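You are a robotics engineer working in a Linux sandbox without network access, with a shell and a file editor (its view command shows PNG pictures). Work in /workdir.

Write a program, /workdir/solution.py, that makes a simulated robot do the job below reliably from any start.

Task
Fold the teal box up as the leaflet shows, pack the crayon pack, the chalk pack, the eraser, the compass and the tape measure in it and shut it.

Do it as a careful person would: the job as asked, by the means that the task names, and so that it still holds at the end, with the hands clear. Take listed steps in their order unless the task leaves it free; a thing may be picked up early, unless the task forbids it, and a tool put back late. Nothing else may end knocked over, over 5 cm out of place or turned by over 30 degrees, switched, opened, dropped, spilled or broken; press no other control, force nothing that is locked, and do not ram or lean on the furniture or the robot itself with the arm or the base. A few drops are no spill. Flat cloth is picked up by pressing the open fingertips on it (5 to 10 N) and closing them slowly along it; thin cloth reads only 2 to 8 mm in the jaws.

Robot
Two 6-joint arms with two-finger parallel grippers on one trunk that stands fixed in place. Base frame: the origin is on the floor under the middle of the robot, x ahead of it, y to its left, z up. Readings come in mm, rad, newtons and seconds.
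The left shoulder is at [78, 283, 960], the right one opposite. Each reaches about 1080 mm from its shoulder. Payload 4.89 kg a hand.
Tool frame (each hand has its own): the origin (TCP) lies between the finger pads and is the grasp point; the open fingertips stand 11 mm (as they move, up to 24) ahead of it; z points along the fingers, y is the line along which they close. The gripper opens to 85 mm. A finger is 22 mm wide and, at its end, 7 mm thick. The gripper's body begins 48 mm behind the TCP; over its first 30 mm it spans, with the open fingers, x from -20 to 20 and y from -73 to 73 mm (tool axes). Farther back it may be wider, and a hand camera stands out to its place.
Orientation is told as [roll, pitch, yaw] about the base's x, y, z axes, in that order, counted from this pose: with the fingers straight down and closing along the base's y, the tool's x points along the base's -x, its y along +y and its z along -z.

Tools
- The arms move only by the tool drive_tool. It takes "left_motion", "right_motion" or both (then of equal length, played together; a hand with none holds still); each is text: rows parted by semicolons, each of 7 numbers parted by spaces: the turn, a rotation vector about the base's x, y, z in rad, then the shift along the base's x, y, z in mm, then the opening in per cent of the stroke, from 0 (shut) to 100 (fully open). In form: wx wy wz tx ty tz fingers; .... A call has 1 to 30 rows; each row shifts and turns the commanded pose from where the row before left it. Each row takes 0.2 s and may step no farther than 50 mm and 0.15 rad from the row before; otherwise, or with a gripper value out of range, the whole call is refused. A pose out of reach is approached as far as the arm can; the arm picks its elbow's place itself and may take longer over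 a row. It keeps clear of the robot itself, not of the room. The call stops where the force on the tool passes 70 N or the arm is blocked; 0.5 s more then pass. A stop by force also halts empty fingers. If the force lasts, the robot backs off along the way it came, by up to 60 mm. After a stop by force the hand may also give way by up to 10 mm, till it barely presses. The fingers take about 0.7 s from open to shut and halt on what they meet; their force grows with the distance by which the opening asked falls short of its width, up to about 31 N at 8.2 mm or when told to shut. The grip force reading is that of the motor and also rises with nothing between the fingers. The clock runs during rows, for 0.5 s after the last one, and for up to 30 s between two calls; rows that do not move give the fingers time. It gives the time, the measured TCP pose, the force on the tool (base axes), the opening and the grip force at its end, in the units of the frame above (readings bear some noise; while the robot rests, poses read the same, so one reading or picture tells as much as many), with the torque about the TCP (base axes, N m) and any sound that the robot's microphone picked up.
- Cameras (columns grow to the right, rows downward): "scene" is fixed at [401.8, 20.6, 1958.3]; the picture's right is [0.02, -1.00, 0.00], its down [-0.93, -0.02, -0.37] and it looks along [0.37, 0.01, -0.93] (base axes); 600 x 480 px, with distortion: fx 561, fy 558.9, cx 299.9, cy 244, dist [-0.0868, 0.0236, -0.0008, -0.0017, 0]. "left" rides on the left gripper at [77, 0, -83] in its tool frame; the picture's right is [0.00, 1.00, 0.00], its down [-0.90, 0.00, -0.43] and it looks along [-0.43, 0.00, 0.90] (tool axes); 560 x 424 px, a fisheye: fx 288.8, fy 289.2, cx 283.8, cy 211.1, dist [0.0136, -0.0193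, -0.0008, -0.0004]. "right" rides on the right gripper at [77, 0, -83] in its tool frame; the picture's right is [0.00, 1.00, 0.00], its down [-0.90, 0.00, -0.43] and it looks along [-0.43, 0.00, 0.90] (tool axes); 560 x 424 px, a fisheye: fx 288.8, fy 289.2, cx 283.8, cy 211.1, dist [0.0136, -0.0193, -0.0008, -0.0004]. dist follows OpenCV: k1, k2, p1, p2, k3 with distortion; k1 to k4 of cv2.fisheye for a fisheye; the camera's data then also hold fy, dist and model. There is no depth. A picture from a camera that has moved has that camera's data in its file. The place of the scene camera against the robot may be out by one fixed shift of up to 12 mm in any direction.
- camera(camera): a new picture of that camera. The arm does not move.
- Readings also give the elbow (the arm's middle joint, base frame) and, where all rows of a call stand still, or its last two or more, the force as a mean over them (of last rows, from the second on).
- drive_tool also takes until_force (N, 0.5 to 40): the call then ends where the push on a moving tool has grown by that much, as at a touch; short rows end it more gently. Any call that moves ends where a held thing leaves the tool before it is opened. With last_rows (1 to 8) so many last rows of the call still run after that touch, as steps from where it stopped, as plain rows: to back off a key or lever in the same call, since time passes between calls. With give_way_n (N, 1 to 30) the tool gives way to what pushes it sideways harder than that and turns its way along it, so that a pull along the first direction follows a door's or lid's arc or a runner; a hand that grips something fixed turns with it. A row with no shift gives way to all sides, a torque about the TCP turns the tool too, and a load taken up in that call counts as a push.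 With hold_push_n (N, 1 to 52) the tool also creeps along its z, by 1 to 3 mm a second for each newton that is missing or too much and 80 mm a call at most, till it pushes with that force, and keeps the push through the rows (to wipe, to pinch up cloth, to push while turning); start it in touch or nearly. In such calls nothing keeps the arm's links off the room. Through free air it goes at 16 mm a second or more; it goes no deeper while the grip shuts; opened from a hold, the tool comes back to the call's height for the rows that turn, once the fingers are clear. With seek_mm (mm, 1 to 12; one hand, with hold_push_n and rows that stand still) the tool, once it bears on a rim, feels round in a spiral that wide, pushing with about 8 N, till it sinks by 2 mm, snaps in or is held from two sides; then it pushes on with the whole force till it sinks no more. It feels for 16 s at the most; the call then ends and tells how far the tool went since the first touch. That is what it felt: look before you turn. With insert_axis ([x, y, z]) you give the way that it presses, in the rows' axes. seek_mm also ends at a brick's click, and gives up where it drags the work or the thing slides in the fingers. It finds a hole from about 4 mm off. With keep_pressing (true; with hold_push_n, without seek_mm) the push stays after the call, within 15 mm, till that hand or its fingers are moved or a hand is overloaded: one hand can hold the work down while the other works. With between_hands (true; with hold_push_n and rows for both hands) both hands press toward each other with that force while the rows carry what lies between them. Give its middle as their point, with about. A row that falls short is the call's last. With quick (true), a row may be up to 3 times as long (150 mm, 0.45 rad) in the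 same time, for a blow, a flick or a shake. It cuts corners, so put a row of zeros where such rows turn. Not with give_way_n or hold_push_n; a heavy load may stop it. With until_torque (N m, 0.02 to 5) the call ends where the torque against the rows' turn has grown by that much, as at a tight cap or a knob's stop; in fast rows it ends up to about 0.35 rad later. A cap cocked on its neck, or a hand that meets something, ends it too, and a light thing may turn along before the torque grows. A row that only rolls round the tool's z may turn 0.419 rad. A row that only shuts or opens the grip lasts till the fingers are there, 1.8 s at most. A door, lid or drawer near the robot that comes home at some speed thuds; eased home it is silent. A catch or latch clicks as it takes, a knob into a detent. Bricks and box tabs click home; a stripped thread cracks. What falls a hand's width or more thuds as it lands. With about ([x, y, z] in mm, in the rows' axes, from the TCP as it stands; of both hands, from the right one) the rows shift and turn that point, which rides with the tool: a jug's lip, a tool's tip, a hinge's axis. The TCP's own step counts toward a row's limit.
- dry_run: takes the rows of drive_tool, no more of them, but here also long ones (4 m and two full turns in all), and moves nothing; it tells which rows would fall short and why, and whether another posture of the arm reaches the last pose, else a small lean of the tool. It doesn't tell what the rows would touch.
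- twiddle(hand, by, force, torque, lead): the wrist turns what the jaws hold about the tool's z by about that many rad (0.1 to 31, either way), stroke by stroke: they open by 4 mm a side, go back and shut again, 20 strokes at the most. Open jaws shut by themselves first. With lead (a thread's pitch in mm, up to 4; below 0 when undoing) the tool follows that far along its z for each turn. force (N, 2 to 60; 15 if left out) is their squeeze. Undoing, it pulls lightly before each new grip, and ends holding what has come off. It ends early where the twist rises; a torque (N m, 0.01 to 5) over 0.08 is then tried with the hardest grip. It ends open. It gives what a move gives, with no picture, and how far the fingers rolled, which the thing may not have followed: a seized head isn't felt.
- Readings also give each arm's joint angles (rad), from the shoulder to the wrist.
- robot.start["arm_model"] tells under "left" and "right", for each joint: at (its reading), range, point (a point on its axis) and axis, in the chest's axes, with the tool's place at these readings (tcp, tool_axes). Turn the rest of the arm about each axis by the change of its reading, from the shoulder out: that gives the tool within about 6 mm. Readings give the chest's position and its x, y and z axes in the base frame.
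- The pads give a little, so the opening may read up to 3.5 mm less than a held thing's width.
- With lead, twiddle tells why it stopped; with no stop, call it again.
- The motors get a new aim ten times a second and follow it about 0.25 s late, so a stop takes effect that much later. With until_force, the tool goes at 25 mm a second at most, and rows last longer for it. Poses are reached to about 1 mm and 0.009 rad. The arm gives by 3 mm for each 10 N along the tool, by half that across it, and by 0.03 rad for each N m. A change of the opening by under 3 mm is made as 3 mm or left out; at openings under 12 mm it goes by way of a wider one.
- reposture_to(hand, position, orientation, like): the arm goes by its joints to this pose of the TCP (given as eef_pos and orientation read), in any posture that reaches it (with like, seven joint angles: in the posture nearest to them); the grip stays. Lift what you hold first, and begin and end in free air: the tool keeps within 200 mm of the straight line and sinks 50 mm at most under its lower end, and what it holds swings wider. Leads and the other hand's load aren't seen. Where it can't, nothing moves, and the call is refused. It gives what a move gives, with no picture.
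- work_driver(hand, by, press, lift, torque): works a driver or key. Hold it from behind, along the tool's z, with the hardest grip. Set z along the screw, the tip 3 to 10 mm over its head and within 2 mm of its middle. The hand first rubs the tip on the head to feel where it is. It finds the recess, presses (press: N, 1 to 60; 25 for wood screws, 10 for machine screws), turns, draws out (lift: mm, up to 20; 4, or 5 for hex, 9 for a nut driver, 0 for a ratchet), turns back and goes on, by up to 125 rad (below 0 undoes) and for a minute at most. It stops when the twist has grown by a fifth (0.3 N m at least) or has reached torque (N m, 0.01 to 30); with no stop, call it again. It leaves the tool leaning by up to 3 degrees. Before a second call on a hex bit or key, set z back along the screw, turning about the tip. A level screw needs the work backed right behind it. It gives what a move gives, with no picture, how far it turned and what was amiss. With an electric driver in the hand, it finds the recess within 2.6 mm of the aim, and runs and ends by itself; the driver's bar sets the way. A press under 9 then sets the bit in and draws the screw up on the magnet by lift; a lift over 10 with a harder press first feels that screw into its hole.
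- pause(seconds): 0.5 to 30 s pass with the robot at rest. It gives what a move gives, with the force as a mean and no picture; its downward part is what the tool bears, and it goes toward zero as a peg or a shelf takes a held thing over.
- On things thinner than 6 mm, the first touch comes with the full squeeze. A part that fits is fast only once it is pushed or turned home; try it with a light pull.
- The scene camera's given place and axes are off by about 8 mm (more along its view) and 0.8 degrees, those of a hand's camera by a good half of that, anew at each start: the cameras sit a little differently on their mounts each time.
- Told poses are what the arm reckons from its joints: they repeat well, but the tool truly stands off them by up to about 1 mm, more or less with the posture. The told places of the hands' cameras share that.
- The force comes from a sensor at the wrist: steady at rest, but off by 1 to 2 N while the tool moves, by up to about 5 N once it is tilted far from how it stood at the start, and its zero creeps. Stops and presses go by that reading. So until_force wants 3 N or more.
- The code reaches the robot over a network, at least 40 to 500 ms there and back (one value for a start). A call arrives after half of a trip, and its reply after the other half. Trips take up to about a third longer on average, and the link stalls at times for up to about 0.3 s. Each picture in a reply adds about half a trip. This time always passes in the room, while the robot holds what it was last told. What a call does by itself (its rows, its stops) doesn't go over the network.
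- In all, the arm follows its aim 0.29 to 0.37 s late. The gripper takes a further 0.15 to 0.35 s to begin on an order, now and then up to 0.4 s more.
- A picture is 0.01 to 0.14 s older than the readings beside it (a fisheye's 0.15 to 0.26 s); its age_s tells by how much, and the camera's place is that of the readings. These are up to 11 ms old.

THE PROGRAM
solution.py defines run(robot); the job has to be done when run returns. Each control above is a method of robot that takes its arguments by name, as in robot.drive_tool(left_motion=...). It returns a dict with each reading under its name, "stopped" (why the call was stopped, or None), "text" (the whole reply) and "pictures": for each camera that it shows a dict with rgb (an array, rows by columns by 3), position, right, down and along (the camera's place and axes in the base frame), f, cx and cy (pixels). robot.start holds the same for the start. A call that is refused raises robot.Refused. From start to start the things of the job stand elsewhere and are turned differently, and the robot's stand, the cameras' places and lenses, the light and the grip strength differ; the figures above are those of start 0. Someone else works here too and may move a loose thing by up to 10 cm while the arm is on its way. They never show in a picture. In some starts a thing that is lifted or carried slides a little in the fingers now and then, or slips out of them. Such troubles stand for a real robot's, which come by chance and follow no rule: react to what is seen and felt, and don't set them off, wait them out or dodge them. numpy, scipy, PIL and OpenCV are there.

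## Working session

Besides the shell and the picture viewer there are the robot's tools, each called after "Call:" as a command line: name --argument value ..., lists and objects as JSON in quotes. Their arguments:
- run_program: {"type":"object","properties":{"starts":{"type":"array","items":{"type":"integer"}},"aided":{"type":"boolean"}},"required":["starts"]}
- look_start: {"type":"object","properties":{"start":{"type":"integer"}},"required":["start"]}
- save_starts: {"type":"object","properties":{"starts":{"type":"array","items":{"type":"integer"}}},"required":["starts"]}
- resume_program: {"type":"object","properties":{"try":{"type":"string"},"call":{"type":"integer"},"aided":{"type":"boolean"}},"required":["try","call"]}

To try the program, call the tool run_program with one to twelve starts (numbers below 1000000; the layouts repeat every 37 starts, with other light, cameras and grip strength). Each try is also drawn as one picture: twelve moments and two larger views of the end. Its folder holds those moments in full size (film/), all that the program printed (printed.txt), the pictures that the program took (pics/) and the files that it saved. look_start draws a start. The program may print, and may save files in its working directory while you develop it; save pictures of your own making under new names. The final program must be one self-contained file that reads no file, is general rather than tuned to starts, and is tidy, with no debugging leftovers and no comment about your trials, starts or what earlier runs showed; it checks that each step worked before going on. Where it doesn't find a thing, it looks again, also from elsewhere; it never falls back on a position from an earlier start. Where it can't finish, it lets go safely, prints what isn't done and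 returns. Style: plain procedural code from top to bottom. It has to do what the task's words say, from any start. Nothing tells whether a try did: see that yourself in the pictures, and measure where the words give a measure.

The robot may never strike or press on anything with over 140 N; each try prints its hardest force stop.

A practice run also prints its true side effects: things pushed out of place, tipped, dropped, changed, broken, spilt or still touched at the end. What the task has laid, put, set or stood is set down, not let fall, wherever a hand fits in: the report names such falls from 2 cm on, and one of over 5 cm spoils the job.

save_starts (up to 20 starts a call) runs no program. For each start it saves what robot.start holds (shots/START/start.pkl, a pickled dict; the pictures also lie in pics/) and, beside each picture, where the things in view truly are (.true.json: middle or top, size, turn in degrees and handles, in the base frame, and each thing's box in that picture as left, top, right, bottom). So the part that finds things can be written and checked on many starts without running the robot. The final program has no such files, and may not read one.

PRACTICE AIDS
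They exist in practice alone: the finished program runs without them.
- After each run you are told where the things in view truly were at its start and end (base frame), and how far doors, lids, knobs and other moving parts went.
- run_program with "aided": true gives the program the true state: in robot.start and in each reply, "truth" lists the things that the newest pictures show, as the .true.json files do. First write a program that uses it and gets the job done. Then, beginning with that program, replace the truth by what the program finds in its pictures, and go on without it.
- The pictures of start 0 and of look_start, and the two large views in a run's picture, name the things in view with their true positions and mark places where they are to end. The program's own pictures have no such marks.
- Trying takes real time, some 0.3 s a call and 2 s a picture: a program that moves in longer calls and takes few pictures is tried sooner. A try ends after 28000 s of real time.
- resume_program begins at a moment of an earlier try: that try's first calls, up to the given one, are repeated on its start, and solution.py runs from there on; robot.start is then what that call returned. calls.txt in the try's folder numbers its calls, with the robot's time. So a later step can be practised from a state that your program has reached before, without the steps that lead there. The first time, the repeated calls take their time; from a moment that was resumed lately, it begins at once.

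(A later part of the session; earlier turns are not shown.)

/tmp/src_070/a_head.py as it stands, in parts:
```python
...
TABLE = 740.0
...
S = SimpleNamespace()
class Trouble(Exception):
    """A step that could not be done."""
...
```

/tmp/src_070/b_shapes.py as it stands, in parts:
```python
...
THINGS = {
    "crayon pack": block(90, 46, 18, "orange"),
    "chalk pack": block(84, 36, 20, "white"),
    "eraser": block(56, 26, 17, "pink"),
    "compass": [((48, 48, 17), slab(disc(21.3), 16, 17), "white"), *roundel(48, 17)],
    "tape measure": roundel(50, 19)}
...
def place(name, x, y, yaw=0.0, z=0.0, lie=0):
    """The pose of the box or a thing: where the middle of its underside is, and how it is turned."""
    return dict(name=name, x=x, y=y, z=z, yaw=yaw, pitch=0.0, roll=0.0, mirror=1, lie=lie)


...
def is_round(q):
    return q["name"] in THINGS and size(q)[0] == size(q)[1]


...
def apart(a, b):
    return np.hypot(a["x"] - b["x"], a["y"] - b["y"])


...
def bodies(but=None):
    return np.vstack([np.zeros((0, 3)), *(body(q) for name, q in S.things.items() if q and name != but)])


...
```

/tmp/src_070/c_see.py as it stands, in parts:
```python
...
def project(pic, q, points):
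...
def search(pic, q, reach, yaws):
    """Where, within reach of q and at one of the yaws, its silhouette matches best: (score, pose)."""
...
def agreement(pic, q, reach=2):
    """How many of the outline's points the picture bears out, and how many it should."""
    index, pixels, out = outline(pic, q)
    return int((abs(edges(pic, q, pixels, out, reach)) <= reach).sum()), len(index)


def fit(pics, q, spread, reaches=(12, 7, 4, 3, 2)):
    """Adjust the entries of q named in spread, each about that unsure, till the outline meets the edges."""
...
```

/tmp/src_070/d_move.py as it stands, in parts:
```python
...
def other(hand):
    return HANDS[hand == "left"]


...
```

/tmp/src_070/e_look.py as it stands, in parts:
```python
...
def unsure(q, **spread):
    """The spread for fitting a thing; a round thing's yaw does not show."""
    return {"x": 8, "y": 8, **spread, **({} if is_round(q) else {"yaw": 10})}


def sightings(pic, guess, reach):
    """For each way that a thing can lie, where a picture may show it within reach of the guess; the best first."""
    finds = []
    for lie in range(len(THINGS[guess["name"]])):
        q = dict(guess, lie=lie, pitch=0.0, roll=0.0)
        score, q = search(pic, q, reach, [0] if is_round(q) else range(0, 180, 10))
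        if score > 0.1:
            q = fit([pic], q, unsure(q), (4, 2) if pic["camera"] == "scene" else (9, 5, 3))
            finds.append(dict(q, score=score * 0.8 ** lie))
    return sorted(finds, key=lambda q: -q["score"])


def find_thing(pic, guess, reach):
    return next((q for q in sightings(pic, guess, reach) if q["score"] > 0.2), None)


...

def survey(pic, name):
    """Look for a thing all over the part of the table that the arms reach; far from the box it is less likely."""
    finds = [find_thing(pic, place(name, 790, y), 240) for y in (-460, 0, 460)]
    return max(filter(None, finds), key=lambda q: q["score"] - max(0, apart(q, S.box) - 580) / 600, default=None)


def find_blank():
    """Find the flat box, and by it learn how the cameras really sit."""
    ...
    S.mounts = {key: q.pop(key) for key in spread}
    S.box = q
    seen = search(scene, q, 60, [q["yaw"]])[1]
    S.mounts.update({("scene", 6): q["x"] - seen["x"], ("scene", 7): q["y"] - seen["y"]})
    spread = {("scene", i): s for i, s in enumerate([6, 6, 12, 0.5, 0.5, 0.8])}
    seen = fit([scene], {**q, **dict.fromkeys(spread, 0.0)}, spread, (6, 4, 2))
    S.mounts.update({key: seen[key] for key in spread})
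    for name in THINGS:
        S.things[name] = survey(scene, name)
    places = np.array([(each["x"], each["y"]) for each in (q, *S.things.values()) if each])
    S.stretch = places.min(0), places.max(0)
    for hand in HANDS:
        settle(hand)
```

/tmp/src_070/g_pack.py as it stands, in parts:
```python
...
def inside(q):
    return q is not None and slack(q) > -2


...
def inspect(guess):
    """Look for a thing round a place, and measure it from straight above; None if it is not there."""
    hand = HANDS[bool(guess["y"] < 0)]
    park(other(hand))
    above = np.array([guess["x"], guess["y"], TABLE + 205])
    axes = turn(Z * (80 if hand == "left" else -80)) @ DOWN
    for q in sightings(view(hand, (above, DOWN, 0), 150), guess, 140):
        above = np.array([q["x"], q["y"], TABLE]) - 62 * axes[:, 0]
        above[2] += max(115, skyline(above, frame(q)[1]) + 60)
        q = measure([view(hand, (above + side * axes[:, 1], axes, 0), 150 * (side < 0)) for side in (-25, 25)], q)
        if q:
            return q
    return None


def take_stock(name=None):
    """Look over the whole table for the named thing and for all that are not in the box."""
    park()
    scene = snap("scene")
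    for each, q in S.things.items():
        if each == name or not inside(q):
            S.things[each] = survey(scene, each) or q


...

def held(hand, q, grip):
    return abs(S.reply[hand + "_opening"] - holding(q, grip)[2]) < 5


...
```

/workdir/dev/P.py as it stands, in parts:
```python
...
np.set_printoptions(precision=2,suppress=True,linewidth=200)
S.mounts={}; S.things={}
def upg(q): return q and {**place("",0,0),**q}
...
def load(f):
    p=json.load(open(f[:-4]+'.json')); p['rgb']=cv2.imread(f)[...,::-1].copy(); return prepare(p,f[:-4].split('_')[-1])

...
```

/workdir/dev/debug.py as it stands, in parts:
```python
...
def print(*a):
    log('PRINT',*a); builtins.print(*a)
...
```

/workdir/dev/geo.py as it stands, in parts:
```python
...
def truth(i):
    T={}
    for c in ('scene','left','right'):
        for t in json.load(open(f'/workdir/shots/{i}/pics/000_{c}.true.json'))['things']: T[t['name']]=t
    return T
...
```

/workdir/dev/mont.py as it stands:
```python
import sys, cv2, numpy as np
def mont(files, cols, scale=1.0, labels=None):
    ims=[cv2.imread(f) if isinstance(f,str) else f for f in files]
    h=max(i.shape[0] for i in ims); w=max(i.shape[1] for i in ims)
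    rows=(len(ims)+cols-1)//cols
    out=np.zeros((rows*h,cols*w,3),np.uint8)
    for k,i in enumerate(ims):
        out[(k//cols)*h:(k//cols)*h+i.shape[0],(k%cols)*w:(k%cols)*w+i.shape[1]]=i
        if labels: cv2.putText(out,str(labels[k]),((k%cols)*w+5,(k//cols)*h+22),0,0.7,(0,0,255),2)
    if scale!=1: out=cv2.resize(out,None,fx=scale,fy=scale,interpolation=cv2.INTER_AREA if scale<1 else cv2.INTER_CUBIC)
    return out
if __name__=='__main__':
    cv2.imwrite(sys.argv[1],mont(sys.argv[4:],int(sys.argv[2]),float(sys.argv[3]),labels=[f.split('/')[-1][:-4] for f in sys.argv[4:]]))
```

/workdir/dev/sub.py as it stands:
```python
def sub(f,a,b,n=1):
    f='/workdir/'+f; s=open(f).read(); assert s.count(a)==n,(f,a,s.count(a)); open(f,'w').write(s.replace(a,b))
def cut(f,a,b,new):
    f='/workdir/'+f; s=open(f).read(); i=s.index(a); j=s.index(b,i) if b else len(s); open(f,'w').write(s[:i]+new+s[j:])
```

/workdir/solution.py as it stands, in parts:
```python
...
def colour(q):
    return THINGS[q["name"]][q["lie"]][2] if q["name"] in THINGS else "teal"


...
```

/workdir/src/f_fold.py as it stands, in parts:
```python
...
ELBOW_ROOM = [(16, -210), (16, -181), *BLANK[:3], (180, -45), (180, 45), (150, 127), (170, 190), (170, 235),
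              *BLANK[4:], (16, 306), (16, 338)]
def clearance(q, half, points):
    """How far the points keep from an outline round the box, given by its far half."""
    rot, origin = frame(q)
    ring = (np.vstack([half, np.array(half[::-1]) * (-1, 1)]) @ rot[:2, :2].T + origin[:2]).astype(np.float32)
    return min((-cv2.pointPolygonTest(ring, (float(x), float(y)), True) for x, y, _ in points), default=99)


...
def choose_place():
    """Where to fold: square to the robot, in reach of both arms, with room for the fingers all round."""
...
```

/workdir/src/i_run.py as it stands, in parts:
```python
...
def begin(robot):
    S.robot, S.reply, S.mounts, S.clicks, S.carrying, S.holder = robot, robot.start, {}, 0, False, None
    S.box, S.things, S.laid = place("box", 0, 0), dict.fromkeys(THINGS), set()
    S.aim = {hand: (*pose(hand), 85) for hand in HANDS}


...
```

```bash
cd /workdir && cat > dev/replay0.py <<'EOF'
# replay the calibration of find_blank from stored pictures; cache mounts, box and the pictures' names
exec(open('/workdir/dev/P.py').read())
import os
def files(d):
    fs=sorted(glob.glob(d+'/pics/*.png')); return [f for f in fs if not os.path.basename(f).startswith('000')]
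out={}
for d in sorted(glob.glob('/workdir/runs/06[467]_*')+glob.glob('/workdir/runs/07[045]_*')):
    fs=files(d)[:9]
    if len(fs)<9 or 'scene' not in fs[0]: print('skip',d); continue
    it=iter(fs)
    snap=lambda c: load(next(it)); view=lambda *a,**k: load(next(it))
    park=aside=settle=lambda *a,**k: None
    S.things=dict.fromkeys(THINGS); S.box=place('box',0,0)
    t=time.time()
    try: find_blank()
    except Exception as e: print(d,e); continue
    out[d]=dict(fs=fs,mounts=S.mounts,box=S.box,things=dict(S.things))
    from geo import truth
    T=truth(int(d.split('start')[1])%37)
    s=''
    for n,q in S.things.items():
        if n not in T: s+=f' {n}:? '; continue
        c=T[n]['centre']
        e=q and np.hypot(q['x']-c[0],q['y']-c[1])
        if q is None: s+=f' {n}:NONE'
        elif e>12 or q['lie']: s+=f' {n}:err{e:.0f},lie{q["lie"]},sc{q["score"]:.2f}'
    print(d.split('/')[-1],f'{time.time()-t:.0f}s',s,flush=True)
pickle.dump(out,open('/workdir/dev/first.pkl','wb'))
EOF
cd dev && time python replay0.py
```

```text
064_start0 8s 
064_start2 7s 
064_start3 8s 
064_start30 9s 
064_start31 9s 
064_start32 9s 
064_start33 8s 
064_start34 9s 
064_start35 8s 
064_start36 9s 
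064_start4 9s 
064_start5 10s 
066_start37 10s 
066_start38 10s 
066_start39 10s  eraser:err11,lie1,sc0.34
066_start40 9s  crayon pack:err587,lie1,sc0.27
066_start41 9s 
066_start42 9s 
066_start43 9s 
066_start44 9s 
066_start45 9s 
066_start46 9s 
066_start47 9s  crayon pack:NONE
066_start48 10s 
067_start49 9s 
067_start50 10s 
067_start51 10s 
067_start52 10s 
067_start53 10s 
067_start54 9s 
067_start55 9s 
067_start56 9s 
067_start57 10s 
067_start58 10s 
070_start59 9s 
070_start60 10s 
070_start61 9s 
070_start62 10s 
070_start63 10s 
070_start64 10s 
070_start65 9s 
070_start66 10s 
070_start67 9s 
070_start68 9s 
070_start69 9s 
070_start70 9s 
074_start104 9s 
074_start105 9s 
074_start71 9s 
074_start72 9s  crayon pack:err543,lie1,sc0.30
074_start73 9s 
074_start75 9s 
074_start81 10s 
074_start82 10s 
074_start83 10s 
074_start84 9s 
074_start88 10s 
074_start96 10s 
075_start74 9s 
075_start76 9s  crayon pack:err17,lie0,sc0.28 compass:err200,lie1,sc0.37 tape measure:NONE
075_start77 9s 
075_start78 9s 
075_start79 9s  eraser:NONE compass:err74,lie2,sc0.34
Still running in the background as job /tmp/bash_jobs.1000/712e4f9d328f (pid 14836).
```

```bash
cd /workdir/dev && sleep 45; tail -8 /tmp/bash_jobs.1000/712e4f9d328f/stdout; cat > replay1.py <<'EOF'
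exec(open('/workdir/dev/P.py').read())
from geo import truth
cv2.setNumThreads(1)
D=pickle.load(open('/workdir/dev/first.pkl','rb'))
keys=sorted(D)[int(sys.argv[1])::2]
R={}
for d in keys:
    r=D[d]; S.mounts=r['mounts']; S.box=r['box']; S.things=dict.fromkeys(THINGS)
    T=truth(int(d.split('start')[1])%37)
    pics=[load(r['fs'][i]) for i in (0,1,5)]
    R[d]={}
    for n in THINGS:
        rows=[]
        for k,pic in enumerate(pics):
            for y in (-460,0,460):
                q=place(n,790,y)
                sc,q=search(pic,q,240,[0] if is_round(q) else range(0,180,10))
                if sc>0.1:
                    q=fit([pic],q,unsure(q),(4,2) if k==0 else (9,5,3))
                    c=T[n]['centre'] if n in T else (np.nan,)*2
                    rows.append((k,sc,np.hypot(q['x']-c[0],q['y']-c[1]),q['x'],q['y'],*agreement(pic,q),apart(q,S.box)))
        R[d][n]=rows
pickle.dump(R,open(f'/workdir/dev/surv{sys.argv[1]}.pkl','wb'))
EOF
export OMP_NUM_THREADS=1 OPENBLAS_NUM_THREADS=1; time (python replay1.py 0 & python replay1.py 1; wait)
```

```text
075_start78 9s 
075_start79 9s  eraser:NONE compass:err74,lie2,sc0.34
075_start80 10s 
075_start85 9s 
075_start86 9s 
075_start87 9s 
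075_start89 9s 
075_start90 8s 
Traceback (most recent call last):
Traceback (most recent call last):
  File "/workdir/dev/replay1.py", line 4, in <module>
    D=pickle.load(open('/workdir/dev/first.pkl','rb'))
                  ~~~~^^^^^^^^^^^^^^^^^^^^^^^^^^^^^^^
FileNotFoundError: [Errno 2] No such file or directory: '/workdir/dev/first.pkl'
  File "/workdir/dev/replay1.py", line 4, in <module>
    D=pickle.load(open('/workdir/dev/first.pkl','rb'))
                  ~~~~^^^^^^^^^^^^^^^^^^^^^^^^^^^^^^^
FileNotFoundError: [Errno 2] No such file or directory: '/workdir/dev/first.pkl'

real	0m1.094s
user	0m0.958s
sys	0m0.098s
```

```bash
cd /workdir/dev && while [ ! -f /tmp/bash_jobs.1000/712e4f9d328f/rc ]; do sleep 2; done; export OMP_NUM_THREADS=1 OPENBLAS_NUM_THREADS=1; time (python replay1.py 0 & python replay1.py 1; wait); cat > ana.py <<'EOF'
import pickle,numpy as np
R={**pickle.load(open('surv0.pkl','rb')),**pickle.load(open('surv1.pkl','rb'))}
for n in ['crayon pack','chalk pack','eraser','compass','tape measure']:
    print(n)
    for k in range(3):
        good=[r for d in R for r in R[d][n] if r[0]==k and r[2]<12]; bad=[r for d in R for r in R[d][n] if r[0]==k and r[2]>=12]
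        f=lambda rs,g: np.round(np.percentile([g(r) for r in rs],[0,5,50,95,100]),2) if rs else None
        print('  pic',k,'good',len(good),f(good,lambda r:r[1]),'err',f(good,lambda r:r[2]),'| bad',len(bad),f(bad,lambda r:r[1]))
    for d in sorted(R):
        rs=R[d][n]; b=max(rs,key=lambda r:r[1]-max(0,r[7]-580)/600,default=None)
        if b is None or b[2]>8 or b[1]<.3: print('   ',d[-11:],[np.round(r,2).tolist() for r in sorted(rs,key=lambda r:-r[1])[:3]])
EOF
python ana.py
```

```text
crayon pack
  pic 0 good 67 [0.2  0.65 0.83 0.88 0.89] err [0.24 0.56 1.56 4.43 6.19] | bad 20 [0.14 0.14 0.19 0.27 0.28]
  pic 1 good 67 [0.41 0.51 0.71 0.83 0.88] err [ 0.31  0.43  2.02  4.82 11.39] | bad 70 [0.1  0.1  0.13 0.27 0.54]
  pic 2 good 61 [0.24 0.41 0.78 0.88 0.89] err [0.15 0.42 1.22 3.4  5.13] | bad 110 [0.11 0.14 0.18 0.25 0.35]
    066_start47 [[1.0, 0.31, 34.45, 857.93, 530.12, 12.0, 32.0, 455.86], [2.0, 0.24, 3.8, 867.99, 559.67, 20.0, 38.0, 486.0], [2.0, 0.23, 935.52, 868.5, -373.52, 10.0, 32.0, 449.95]]
chalk pack
  pic 0 good 71 [0.74 0.79 0.88 0.92 0.93] err [0.22 0.48 1.44 4.6  6.19] | bad 136 [0.13 0.29 0.41 0.49 0.66]
  pic 1 good 67 [0.39 0.51 0.8  0.89 0.9 ] err [ 0.24  0.71  2.29  6.6  10.79] | bad 143 [0.18 0.25 0.41 0.53 0.59]
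  pic 2 good 62 [0.66 0.71 0.85 0.91 0.93] err [ 0.37  0.56  1.69  5.18 10.29] | bad 143 [0.11 0.27 0.44 0.6  0.85]
eraser
  pic 0 good 76 [0.33 0.46 0.86 0.9  0.91] err [0.26 0.8  1.97 5.47 7.7 ] | bad 4 [0.3  0.3  0.31 0.32 0.32]
  pic 1 good 73 [0.37 0.61 0.86 0.9  0.91] err [0.04 0.12 1.44 4.21 9.17] | bad 1 [0.23 0.23 0.23 0.23 0.23]
  pic 2 good 78 [0.23 0.59 0.79 0.89 0.9 ] err [0.08 0.37 2.01 3.59 9.74] | bad 1 [0.47 0.47 0.47 0.47 0.47]
compass
  pic 0 good 84 [0.2  0.72 0.9  0.94 0.96] err [0.11 0.3  2.08 4.26 8.23] | bad 109 [0.1  0.11 0.47 0.53 0.61]
  pic 1 good 84 [0.11 0.43 0.89 0.94 0.96] err [0.33 1.08 2.42 4.42 5.75] | bad 120 [0.1  0.14 0.38 0.56 0.65]
  pic 2 good 83 [0.33 0.62 0.91 0.96 0.97] err [1.93 2.47 4.12 6.75 7.8 ] | bad 123 [0.12 0.19 0.44 0.54 0.63]
    075_start74 [[0.0, 0.91, 8.23, 945.58, -299.82, 18.0, 18.0, 343.34], [1.0, 0.88, 2.75, 944.2, -294.47, 18.0, 18.0, 337.83], [2.0, 0.83, 5.57, 944.78, -297.28, 17.0, 17.0, 340.68]]
tape measure
  pic 0 good 85 [0.19 0.26 0.6  0.65 0.66] err [0.29 1.11 3.14 5.86 8.71] | bad 7 [0.12 0.13 0.21 0.45 0.49]
  pic 1 good 78 [0.13 0.24 0.58 0.63 0.65] err [0.31 0.73 2.3  5.23 6.59] | bad 32 [0.11 0.11 0.13 0.31 0.46]
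  pic 2 good 82 [0.19 0.34 0.51 0.59 0.61] err [ 0.27  0.89  3.29  6.94 11.05] | bad 28 [0.11 0.12 0.22 0.42 0.54]
real	0m49.088s
user	1m34.632s
sys	0m0.258s
```

```bash
cd /workdir/dev && cp -r ../src /tmp/src_074 && cat > /tmp/e.py <<'EOF'
import sys; sys.path.insert(0,'/workdir/dev')
from sub import *
sub('src/e_look.py','''def sightings(pic, guess, reach):
    """For each way that a thing can lie, where a picture may show it within reach of the guess; the best first."""
    finds = []
    for lie in range(len(THINGS[guess["name"]])):
''','''def lies(q):
    """The ways that a thing may lie: face up, unless a hand has been at it or it was not found like that."""
    return range(len(THINGS[q["name"]]) if q["name"] in S.upset else 1)


def sightings(pic, guess, reach):
    """For each way that a thing may lie, where a picture may show it within reach of the guess; the best first."""
    finds = []
    for lie in lies(guess):
''')
sub('src/e_look.py','''    for lie in range(len(THINGS[guess["name"]])):
        for roll''','''    for lie in lies(guess):
        for roll''')
sub('src/e_look.py','def survey(pic, name):','def survey(pics, name):')
sub('src/e_look.py','240) for y in (-460, 0, 460)]','240) for pic in pics for y in (-460, 0, 460)]')
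sub('src/e_look.py','''        S.things[name] = survey(scene, name)
''','''        # An arm may hide a thing from the scene camera, so the hands' first views count too.
        S.things[name] = survey([scene, *pics[::4]], name)
''')
cut('src/g_pack.py','def take_stock(','def held(','''def take_stock(lost=None):
    """Look over the table for the things outside the box round their last places, and for a lost one anywhere."""
    park()
    scene = snap("scene")
    for name, q in S.things.items():
        if name == lost or not q:
            S.things[name] = survey([scene], name) or q
        elif not inside(q):
            S.things[name] = find_thing(scene, q, 130) or q


def locate(name):
    """Find a thing where it was last seen, or else where the scene camera shows it, or else anywhere."""
    q = S.things[name] and inspect(S.things[name])
    if not q:
        take_stock(name)
        anywhere = [place(name, x, y * way) for x, way in ((700, 1), (870, -1)) for y in range(-500, 501, 200)]
        q = next(filter(None, (inspect(guess) for guess in [S.things[name], *anywhere] if guess)), None)
    if not q:
        S.upset.add(name)
        raise Trouble(f"the {name} was not found")
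    S.things[name] = q
    return q


''')
sub('src/g_pack.py','''    park(other(hand))
    play =''','''    park(other(hand))
    S.upset.add(q["name"])
    play =''')
sub('src/i_run.py','S.box, S.things, S.laid = place("box", 0, 0), dict.fromkeys(THINGS), set()','S.box, S.things, S.laid, S.upset = place("box", 0, 0), dict.fromkeys(THINGS), set(), set()')
sub('dev/P.py','S.mounts={}; S.things={}','S.mounts={}; S.things={}; S.upset=set()')
EOF
python /tmp/e.py && grep -n "survey\|take_stock\|upset\|find_thing" ../src/*.py && cat ../src/h_shut.py && cat > replay2.py <<'EOF'
exec(open('/workdir/dev/P.py').read())
from geo import truth
cv2.setNumThreads(1)
D=pickle.load(open('/workdir/dev/first.pkl','rb'))
for d in sorted(D)[int(sys.argv[1])::2]:
    r=D[d]; S.mounts=r['mounts']; S.box=r['box']; S.things=dict.fromkeys(THINGS)
    T=truth(int(d.split('start')[1])%37)
    pics=[load(r['fs'][i]) for i in (0,1,5)]
    for n in THINGS: S.things[n]=survey(pics,n)
    def rep():
        s=''
        for n,q in S.things.items():
            if n not in T: s+=f' {n}:? '; continue
            c=T[n]['centre']; e=q and np.hypot(q['x']-c[0],q['y']-c[1])
            if q is None: s+=f' {n}:NONE'
            elif e>9 or q['lie']: s+=f' {n}:err{e:.0f},lie{q["lie"]},sc{q["score"]:.2f}'
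        return s
    a=rep(); w=choose_place(); cl=clearance(w,ELBOW_ROOM,bodies())
    park=lambda:None; snap=lambda c:pics[0]
    take_stock()
    print(d[-11:],int(d.split('start')[1])%37,f'room {cl:.0f} at {w["x"]:.0f},{w["y"]:.0f} |',a,'| stock',rep(),flush=True)
EOF
export OMP_NUM_THREADS=1 OPENBLAS_NUM_THREADS=1; (python replay2.py 0 & python replay2.py 1; wait) | sort -k2 -n
```

```text
../src/e_look.py:60:    return range(len(THINGS[q["name"]]) if q["name"] in S.upset else 1)
../src/e_look.py:75:def find_thing(pic, guess, reach):
../src/e_look.py:101:def survey(pics, name):
../src/e_look.py:103:    finds = [find_thing(pic, place(name, 790, y), 240) for pic in pics for y in (-460, 0, 460)]
../src/e_look.py:143:        S.things[name] = survey([scene, *pics[::4]], name)
../src/g_pack.py:161:def take_stock(lost=None):
../src/g_pack.py:167:            S.things[name] = survey([scene], name) or q
../src/g_pack.py:169:            S.things[name] = find_thing(scene, q, 130) or q
../src/g_pack.py:176:        take_stock(name)
../src/g_pack.py:180:        S.upset.add(name)
../src/g_pack.py:193:    S.upset.add(q["name"])
../src/g_pack.py:237:        q = inside(left) and find_thing(pic, left, 20)
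../src/g_pack.py:289:            take_stock()
../src/i_run.py:48:        take_stock()
../src/i_run.py:56:    S.box, S.things, S.laid, S.upset = place("box", 0, 0), dict.fromkeys(THINGS), set(), set()
# ---------------------------------------------------------------- shutting

# The ways in which the lid can come to rest: flat, lifted, sprung back, and shut or caught on the way.
LID_RESTS = [{"back wall": wall, "lid": lid, "flap": flap} for wall, lid, flap in (
    (range(0, 10, 3), range(-6, 7, 3), range(24, 70, 5)), (range(12, 38, 3), range(-12, 13, 3), range(24, 70, 5)),
    (range(38, 62, 3), range(34, 62, 3), range(30, 76, 5)), (range(82, 94, 3), range(62, 80, 3), range(20, 96, 5)),
    (range(84, 94, 3), range(82, 100, 3), range(82, 94, 5)))]


def on_lid(wall, lid, along, off=0):
    """The point that far along the lid and off its outer face, with the back wall and lid at these angles."""
    a = wall + lid
    return np.array([0, 75 + 48 * cos(wall) + along * cos(a) + off * sin(a),
                     1.5 + 48 * sin(wall) + along * sin(a) - off * cos(a)])


def push_lid(wall, lid, along=125):
    a = wall + lid
    return touch(on_lid(wall, lid, along, 1.5), lean(S.back, 35), Z * cos(a) - V * sin(a))


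def fold_back_wall():
    """Lift the lid by its flap till the back wall's crease has taken."""
    def grip(a, width):
        own = 35 - 0.85 * a
        return tip(on_lid(a, 0, 143) + 18 * (V * sin(own) + Z * cos(own)), lean(S.back, own), width)

    for _ in range(3):
        start = grip(0, 30)
        enter(S.back, backed(start, 60), start, start, *[grip(0, 0)] * 4)
        go(S.back, *[grip(a, 0) for a in (10, 20, 35, 50, 70)])
        wait(2)
        go(S.back, *[grip(a, 0) for a in (60, 50, 42)])
        go(S.back, *[shifted(S.aim[S.back], Z * 0, width) for width in (8, 17, 25, 34, 42, 51, 51)])
        go(S.back, shifted(S.aim[S.back], Z * 60))
        look(S.back, 120, *LID_RESTS[:2], height=230)
        if S.box["back wall"] + S.box["lid"] > 15:
            return
    raise Trouble("the back wall could not be lifted")


def straddle(lid, width=85, back=0):
    """The back hand's waypoint with one finger behind the back wall and the other on the lid."""
    rear, crease = np.array([0, 77.8 + back, 38]), on_lid(88, lid, 0, 1.5)
    along = V * cos(88 + lid) + Z * sin(88 + lid)
    foot = (rear - crease) @ along
    front = crease + along * (foot + np.sqrt(foot ** 2 - np.sum((rear - crease) ** 2) + 85 ** 2))
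    own = np.degrees(np.arctan2(front[2] - rear[2], rear[1] - front[1]))
    return tip(front, lean(S.back, own), width, -1)


def tuck(radius, angle):
    """The front hand's waypoint with its fingertips that far round and from the lid's crease."""
    axes = lean(S.front, 38)
    return tip(np.array([0, 77 + radius * cos(angle), 49.5 + radius * sin(angle)]) - axes[:, 1] * 6.5, axes)


def is_shut():
    return S.box["back wall"] + S.box["lid"] > 175


def bring_lid_over():
    """Push the lid up and over, till one finger stands behind the back wall and the other on the lid."""
    if S.box["back wall"] + S.box["lid"] <= 15:
        look(S.back, 180)
        fold_back_wall()
    wall, lid = S.box["back wall"], S.box["lid"]
    if lid > 25:
        # A lid that has been bent before gives too easily to raise the back wall: that takes both fingers.
        enter(S.back, *[shifted(straddle(52), V * gap) for gap in (150, 110, 80, 60, 45, 30, 20, 10)], height=230)
    else:
        under = push_lid(wall - 8, lid)
        enter(S.back, shifted(under, V * 95), under, height=230)
        go(S.back, *[push_lid(a, lid * (88 - a) / (88 - wall)) for a in np.linspace(wall, 88, 7)],
           *[push_lid(90, b, along) for b, along in ((15, 125), (30, 115), (42, 105), (50, 100))])
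        go(S.back, *[straddle(48, width, 5) for width in (0, 17, 34, 51, 68, 85, 85)])
    go(S.back, straddle(52, back=1))


def tuck_in():
    """With the hand that held the box, curl the flap and guide it in while the other brings the lid down."""
    S.holder = None
    go(S.front, *[shifted(S.aim[S.front], (0, -2, 25))] * 2, shifted(S.aim[S.front], (0, -70, 66)))
    settle(S.front)
    go(S.front, tip((0, -130, 170), lean(S.front, 38)), tuck(178, 138))
    way = [(55, 172, 148), (56, 162, 153), (57, 150, 156), (58, 142, 158), (59, 135, 159), (67, 135, 167),
           (75, 135, 175), (81, 135, 175.5)]
    move({S.front: [tuck(r, a) for _, r, a in way for _ in range(3)],
          S.back: [straddle(b) for b, _, _ in way for _ in range(3)]})
    go(S.front, shifted(S.aim[S.front], (0, -15, 5)), tip((0, -90, 120), lean(S.front, 38)))


def shut_lid():
    if is_shut():
        return
    park(S.back)
    if S.box["back wall"] < 75:
        hold(S.front, np.array([0, -70, 53]), 35, 42)
        bring_lid_over()
        tuck_in()
    axes = lean(S.front, 30)
    go(S.front, tip((0, -50, 110), axes), tip((0, -50, 85), axes))
    go(S.front, tip((0, -52, 51), axes), until_force=18)
    go(S.back, shifted(S.aim[S.back], (0, 8, 10)), shifted(S.aim[S.back], (0, 68, 90)))
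    go(S.front, shifted(S.aim[S.front], Z * 12), shifted(S.aim[S.front], (0, -60, 110)))
    aside(S.back)
    look(S.front, -60, *LID_RESTS[2:])
    if not is_shut():
        raise Trouble("the lid is not shut")


/064_start0 0 room 25 at 770,-15 |  | stock 
066_start37 0 room 24 at 770,-15 |  | stock 
075_start74 0 room 26 at 770,-15 |  | stock 
066_start38 1 room 23 at 756,120 |  | stock 
074_start75 1 room 22 at 756,120 |  | stock 
/064_start2 2 room 16 at 750,-85 |  | stock 
066_start39 2 room 18 at 750,-85 |  | stock  eraser:err14,lie0,sc0.32
075_start76 2 room 17 at 750,-85 |  | stock  crayon pack:err17,lie0,sc0.28
/064_start3 3 room 25 at 770,-55 |  | stock 
066_start40 3 room 22 at 770,-50 |  | stock 
075_start77 3 room 24 at 770,-55 |  | stock 
/064_start4 4 room 38 at 770,-30 |  | stock 
066_start41 4 room 41 at 770,-30 |  | stock 
075_start78 4 room 42 at 770,-30 |  | stock 
/064_start5 5 room 22 at 760,-40 |  | stock 
066_start42 5 room 22 at 759,-40 |  | stock 
075_start79 5 room 24 at 760,-45 |  | stock 
066_start43 6 room 32 at 770,-30 |  | stock 
075_start80 6 room 31 at 770,-30 |  | stock 
066_start44 7 room 18 at 768,55 |  | stock 
074_start81 7 room 14 at 770,50 |  | stock 
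066_start45 8 room 26 at 770,30 |  | stock 
074_start82 8 room 22 at 770,30 |  | stock 
066_start46 9 room 25 at 770,10 |  | stock 
074_start83 9 room 24 at 770,10 |  | stock 
066_start47 10 room 23 at 767,60 |  crayon pack:err34,lie0,sc0.31 | stock  crayon pack:err34,lie0,sc0.31
074_start84 10 room 22 at 766,65 |  | stock 
066_start48 11 room 26 at 759,-30 |  | stock 
075_start85 11 room 26 at 760,-30 |  | stock 
067_start49 12 room 26 at 738,-80 |  | stock 
075_start86 12 room 21 at 747,-85 |  | stock 
067_start50 13 room 23 at 770,-80 |  | stock 
075_start87 13 room 24 at 770,-80 |  | stock 
067_start51 14 room 24 at 752,110 |  | stock 
074_start88 14 room 22 at 752,110 |  | stock 
067_start52 15 room 21 at 770,-60 |  | stock 
075_start89 15 room 21 at 770,-60 |  | stock 
067_start53 16 room 24 at 770,-35 |  | stock 
075_start90 16 room 26 at 770,-35 |  | stock 
067_start54 17 room 23 at 770,-115 |  | stock 
075_start91 17 room 25 at 770,-115 |  | stock 
067_start55 18 room 24 at 770,-75 |  | stock 
067_start56 19 room 23 at 770,-105 |  | stock 
067_start57 20 room 19 at 770,-30 |  | stock 
067_start58 21 room 64 at 770,-30 |  | stock 
070_start59 22 room 26 at 752,15 |  | stock 
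074_start96 22 room 25 at 752,15 |  | stock 
070_start60 23 room 26 at 770,-15 |  | stock 
070_start61 24 room 18 at 737,-55 |  | stock 
070_start62 25 room 25 at 770,-130 |  | stock 
070_start63 26 room 30 at 759,-30 |  | stock 
070_start64 27 room 26 at 757,-25 |  | stock 
070_start65 28 room 39 at 770,-30 |  | stock 
070_start66 29 room 22 at 770,-40 |  | stock 
064_start30 30 room 22 at 770,5 |  | stock 
070_start67 30 room 25 at 770,10 |  | stock 
74_start104 30 room 25 at 770,10 |  | stock 
064_start31 31 room 23 at 752,110 |  | stock 
070_start68 31 room 23 at 752,110 |  | stock 
74_start105 31 room 22 at 752,110 |  | stock 
064_start32 32 room 24 at 762,-35 |  | stock 
070_start69 32 room 26 at 764,-35 |  | stock 
064_start33 33 room 36 at 749,-30 |  | stock 
070_start70 33 room 36 at 749,-30 |  | stock 
064_start34 34 room 25 at 770,10 |  | stock 
074_start71 34 room 25 at 770,10 |  | stock 
064_start35 35 room 16 at 750,-40 |  | stock 
074_start72 35 room 17 at 750,-40 |  | stock 
064_start36 36 room 20 at 750,-30 |  | stock 
074_start73 36 room 23 at 752,-30 |  | stock 
```

```bash
cd /workdir/dev && python - <<'EOF'
import pickle,numpy as np
from geo import truth
print(sorted({n for i in range(37) for n in truth(i) if not n.startswith('teal')}))
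for n in ['crayon pack','chalk pack','eraser','compass','tape measure']:
    c=np.array([truth(i)[n]['centre'] for i in range(37) if n in truth(i)]); print(n,c.min(0),c.max(0))
R={**pickle.load(open('surv0.pkl','rb')),**pickle.load(open('surv1.pkl','rb'))}
for n in ('chalk pack','compass'):
    bad=np.array([r for d in R for r in R[d][n] if r[2]>=25 and r[1]>.3])
    for k in range(3):
        b=bad[bad[:,0]==k]
        print(n,k,len(b),'x hist',np.histogram(b[:,3],[400,550,600,650,900,950,975,1000,1025,1100])[0],'share',np.round(np.percentile(b[:,5]/(b[:,6]+4),[50,90,100]),2))
    g=np.array([r for d in R for r in R[d][n] if r[2]<10]); print('good share',np.round(np.percentile(g[:,5]/(g[:,6]+4),[0,5,50]),2))
EOF
cat > topv.py <<'EOF'
exec(open('/workdir/dev/P.py').read())
D=pickle.load(open('/workdir/dev/first.pkl','rb'))
ims=[]
for d in [k for k in sorted(D) if '075' in k]:
    r=D[d]; S.mounts=r['mounts']; pic=load(r['fs'][0])
    x,y=np.meshgrid(np.arange(1200,500,-3.),np.arange(750,-750,-3.),indexing='ij')
    px=project(pic,{},np.stack([x,y,np.full(x.shape,TABLE)],-1)).astype(np.float32)
    im=cv2.remap(pic['rgb'][...,::-1].copy(),px[...,0],px[...,1],1)
    for xx in (600,970,1030): cv2.line(im,(0,int((1200-xx)/3)),(500,int((1200-xx)/3)),(0,0,255),1)
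    ims.append(im)
cv2.imwrite('/workdir/v/top.png',np.vstack([np.hstack(ims[i:i+3]) for i in range(0,12,3)]))
EOF
python topv.py
```

```text
['chalk pack', 'compass', 'crayon pack', 'eraser', 'tape measure']
crayon pack [672. 254. 749.] [949. 562. 749.]
chalk pack [690. 231. 750.] [950. 542. 750.]
eraser [ 649. -519.  748.] [ 956. -141.  748.]
compass [ 643. -472.  748.] [961. -88. 748.]
tape measure [ 673. -482.  749.] [ 954. -176.  749.]
chalk pack 0 127 x hist [ 0  2  0 54 20 15 22  4 10] share [0.38 0.6  0.67]
chalk pack 1 128 x hist [ 0  0  3 34 17 23 21 24  6] share [0.31 0.59 0.76]
chalk pack 2 131 x hist [ 0  0  2 46 15  7 35 16 10] share [0.38 0.61 0.79]
good share [0.47 0.56 0.88]
compass 0 77 x hist [ 0  1  0 68  6  2  0  0  0] share [0.61 0.65 0.73]
compass 1 77 x hist [ 0  0  0 48 11 10  0  8  0] share [0.55 0.63 0.68]
compass 2 100 x hist [ 0  0  0 56  5 12 10 12  5] share [0.45 0.57 0.64]
good share [0.55 0.8  0.81]
```

View /workdir/v/top.png

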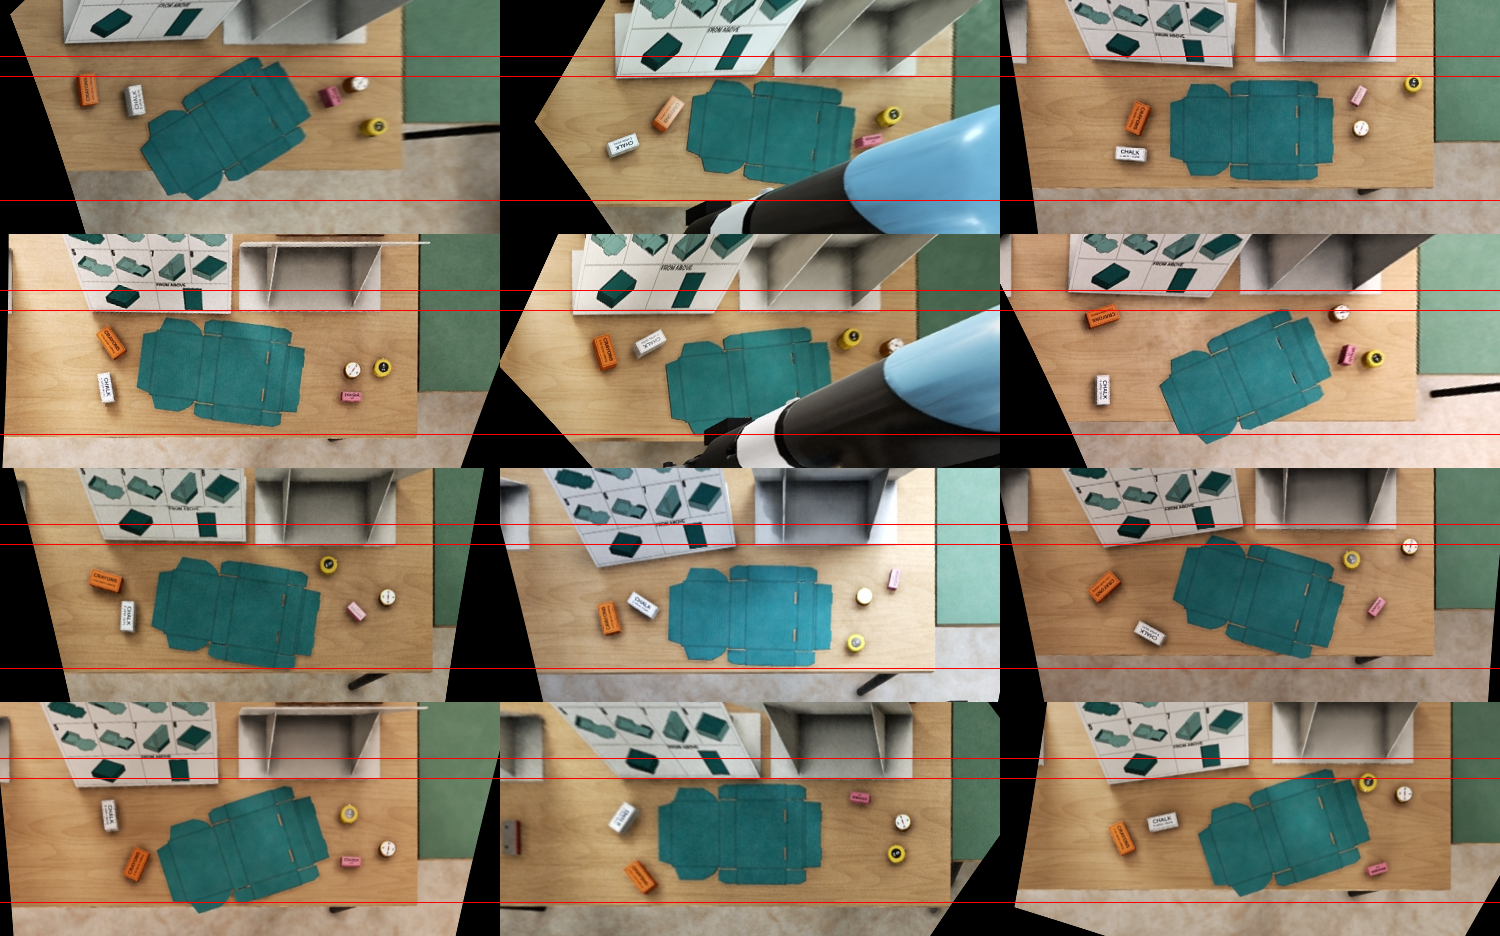

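```bash
cd /workdir/dev && cat > /tmp/e.py <<'EOF'
import sys; sys.path.insert(0,'/workdir/dev')
from sub import *
sub('src/e_look.py','''        if score > 0.1:
''','''        # Far back stands the leaflet, parts of which look somewhat like the white things.
        if score > (0.7 if colour(q) == "white" and q["x"] > 985 else 0.1):
''')
sub('src/g_pack.py','(870, -1)','(830, -1)')
EOF
python /tmp/e.py; export OMP_NUM_THREADS=1 OPENBLAS_NUM_THREADS=1; (python replay2.py 0 & python replay2.py 1; wait) | sort -k2 -n | grep -E "err|NONE"; cd ..; dev/b final; diff /tmp/solution_074.py solution.py; awk 'length>121' solution.py
```

```text
066_start39 2 room 18 at 750,-85 |  | stock  eraser:err14,lie0,sc0.32
075_start76 2 room 17 at 750,-85 |  | stock  crayon pack:err17,lie0,sc0.28
066_start47 10 room 23 at 767,60 |  crayon pack:err34,lie0,sc0.31 | stock  crayon pack:err34,lie0,sc0.31
626a627,631
> def lies(q):
>     """The ways that a thing may lie: face up, unless a hand has been at it or it was not found like that."""
>     return range(len(THINGS[q["name"]]) if q["name"] in S.upset else 1)
> 
> 
628c633
<     """For each way that a thing can lie, where a picture may show it within reach of the guess; the best first."""
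---
>     """For each way that a thing may lie, where a picture may show it within reach of the guess; the best first."""
630c635
<     for lie in range(len(THINGS[guess["name"]])):
---
>     for lie in lies(guess):
633c638,639
<         if score > 0.1:
---
>         # Far back stands the leaflet, parts of which look somewhat like the white things.
>         if score > (0.7 if colour(q) == "white" and q["x"] > 985 else 0.1):
650c656
<     for lie in range(len(THINGS[guess["name"]])):
---
>     for lie in lies(guess):
665c671
< def survey(pic, name):
---
> def survey(pics, name):
667c673
<     finds = [find_thing(pic, place(name, 790, y), 240) for y in (-460, 0, 460)]
---
>     finds = [find_thing(pic, place(name, 790, y), 240) for pic in pics for y in (-460, 0, 460)]
706c712,713
<         S.things[name] = survey(scene, name)
---
>         # An arm may hide a thing from the scene camera, so the hands' first views count too.
>         S.things[name] = survey([scene, *pics[::4]], name)
1193,1194c1200,1201
< def take_stock(name=None):
<     """Look over the whole table for the named thing and for all that are not in the box."""
---
> def take_stock(lost=None):
>     """Look over the table for the things outside the box round their last places, and for a lost one anywhere."""
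1197,1199c1204,1208
<     for each, q in S.things.items():
<         if each == name or not inside(q):
<             S.things[each] = survey(scene, each) or q
---
>     for name, q in S.things.items():
>         if name == lost or not q:
>             S.things[name] = survey([scene], name) or q
>         elif not inside(q):
>             S.things[name] = find_thing(scene, q, 130) or q
1207,1212c1216,1220
<         for guess in filter(None, [S.things[name], *(place(name, 800, y) for y in range(-500, 501, 200))]):
<             q = inspect(guess)
<             if q:
<                 break
<         else:
<             raise Trouble(f"the {name} was not found")
---
>         anywhere = [place(name, x, y * way) for x, way in ((700, 1), (830, -1)) for y in range(-500, 501, 200)]
>         q = next(filter(None, (inspect(guess) for guess in [S.things[name], *anywhere] if guess)), None)
>     if not q:
>         S.upset.add(name)
>         raise Trouble(f"the {name} was not found")
1223a1232
>     S.upset.add(q["name"])
1514c1523
<     S.box, S.things, S.laid = place("box", 0, 0), dict.fromkeys(THINGS), set()
---
>     S.box, S.things, S.laid, S.upset = place("box", 0, 0), dict.fromkeys(THINGS), set(), set()
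```

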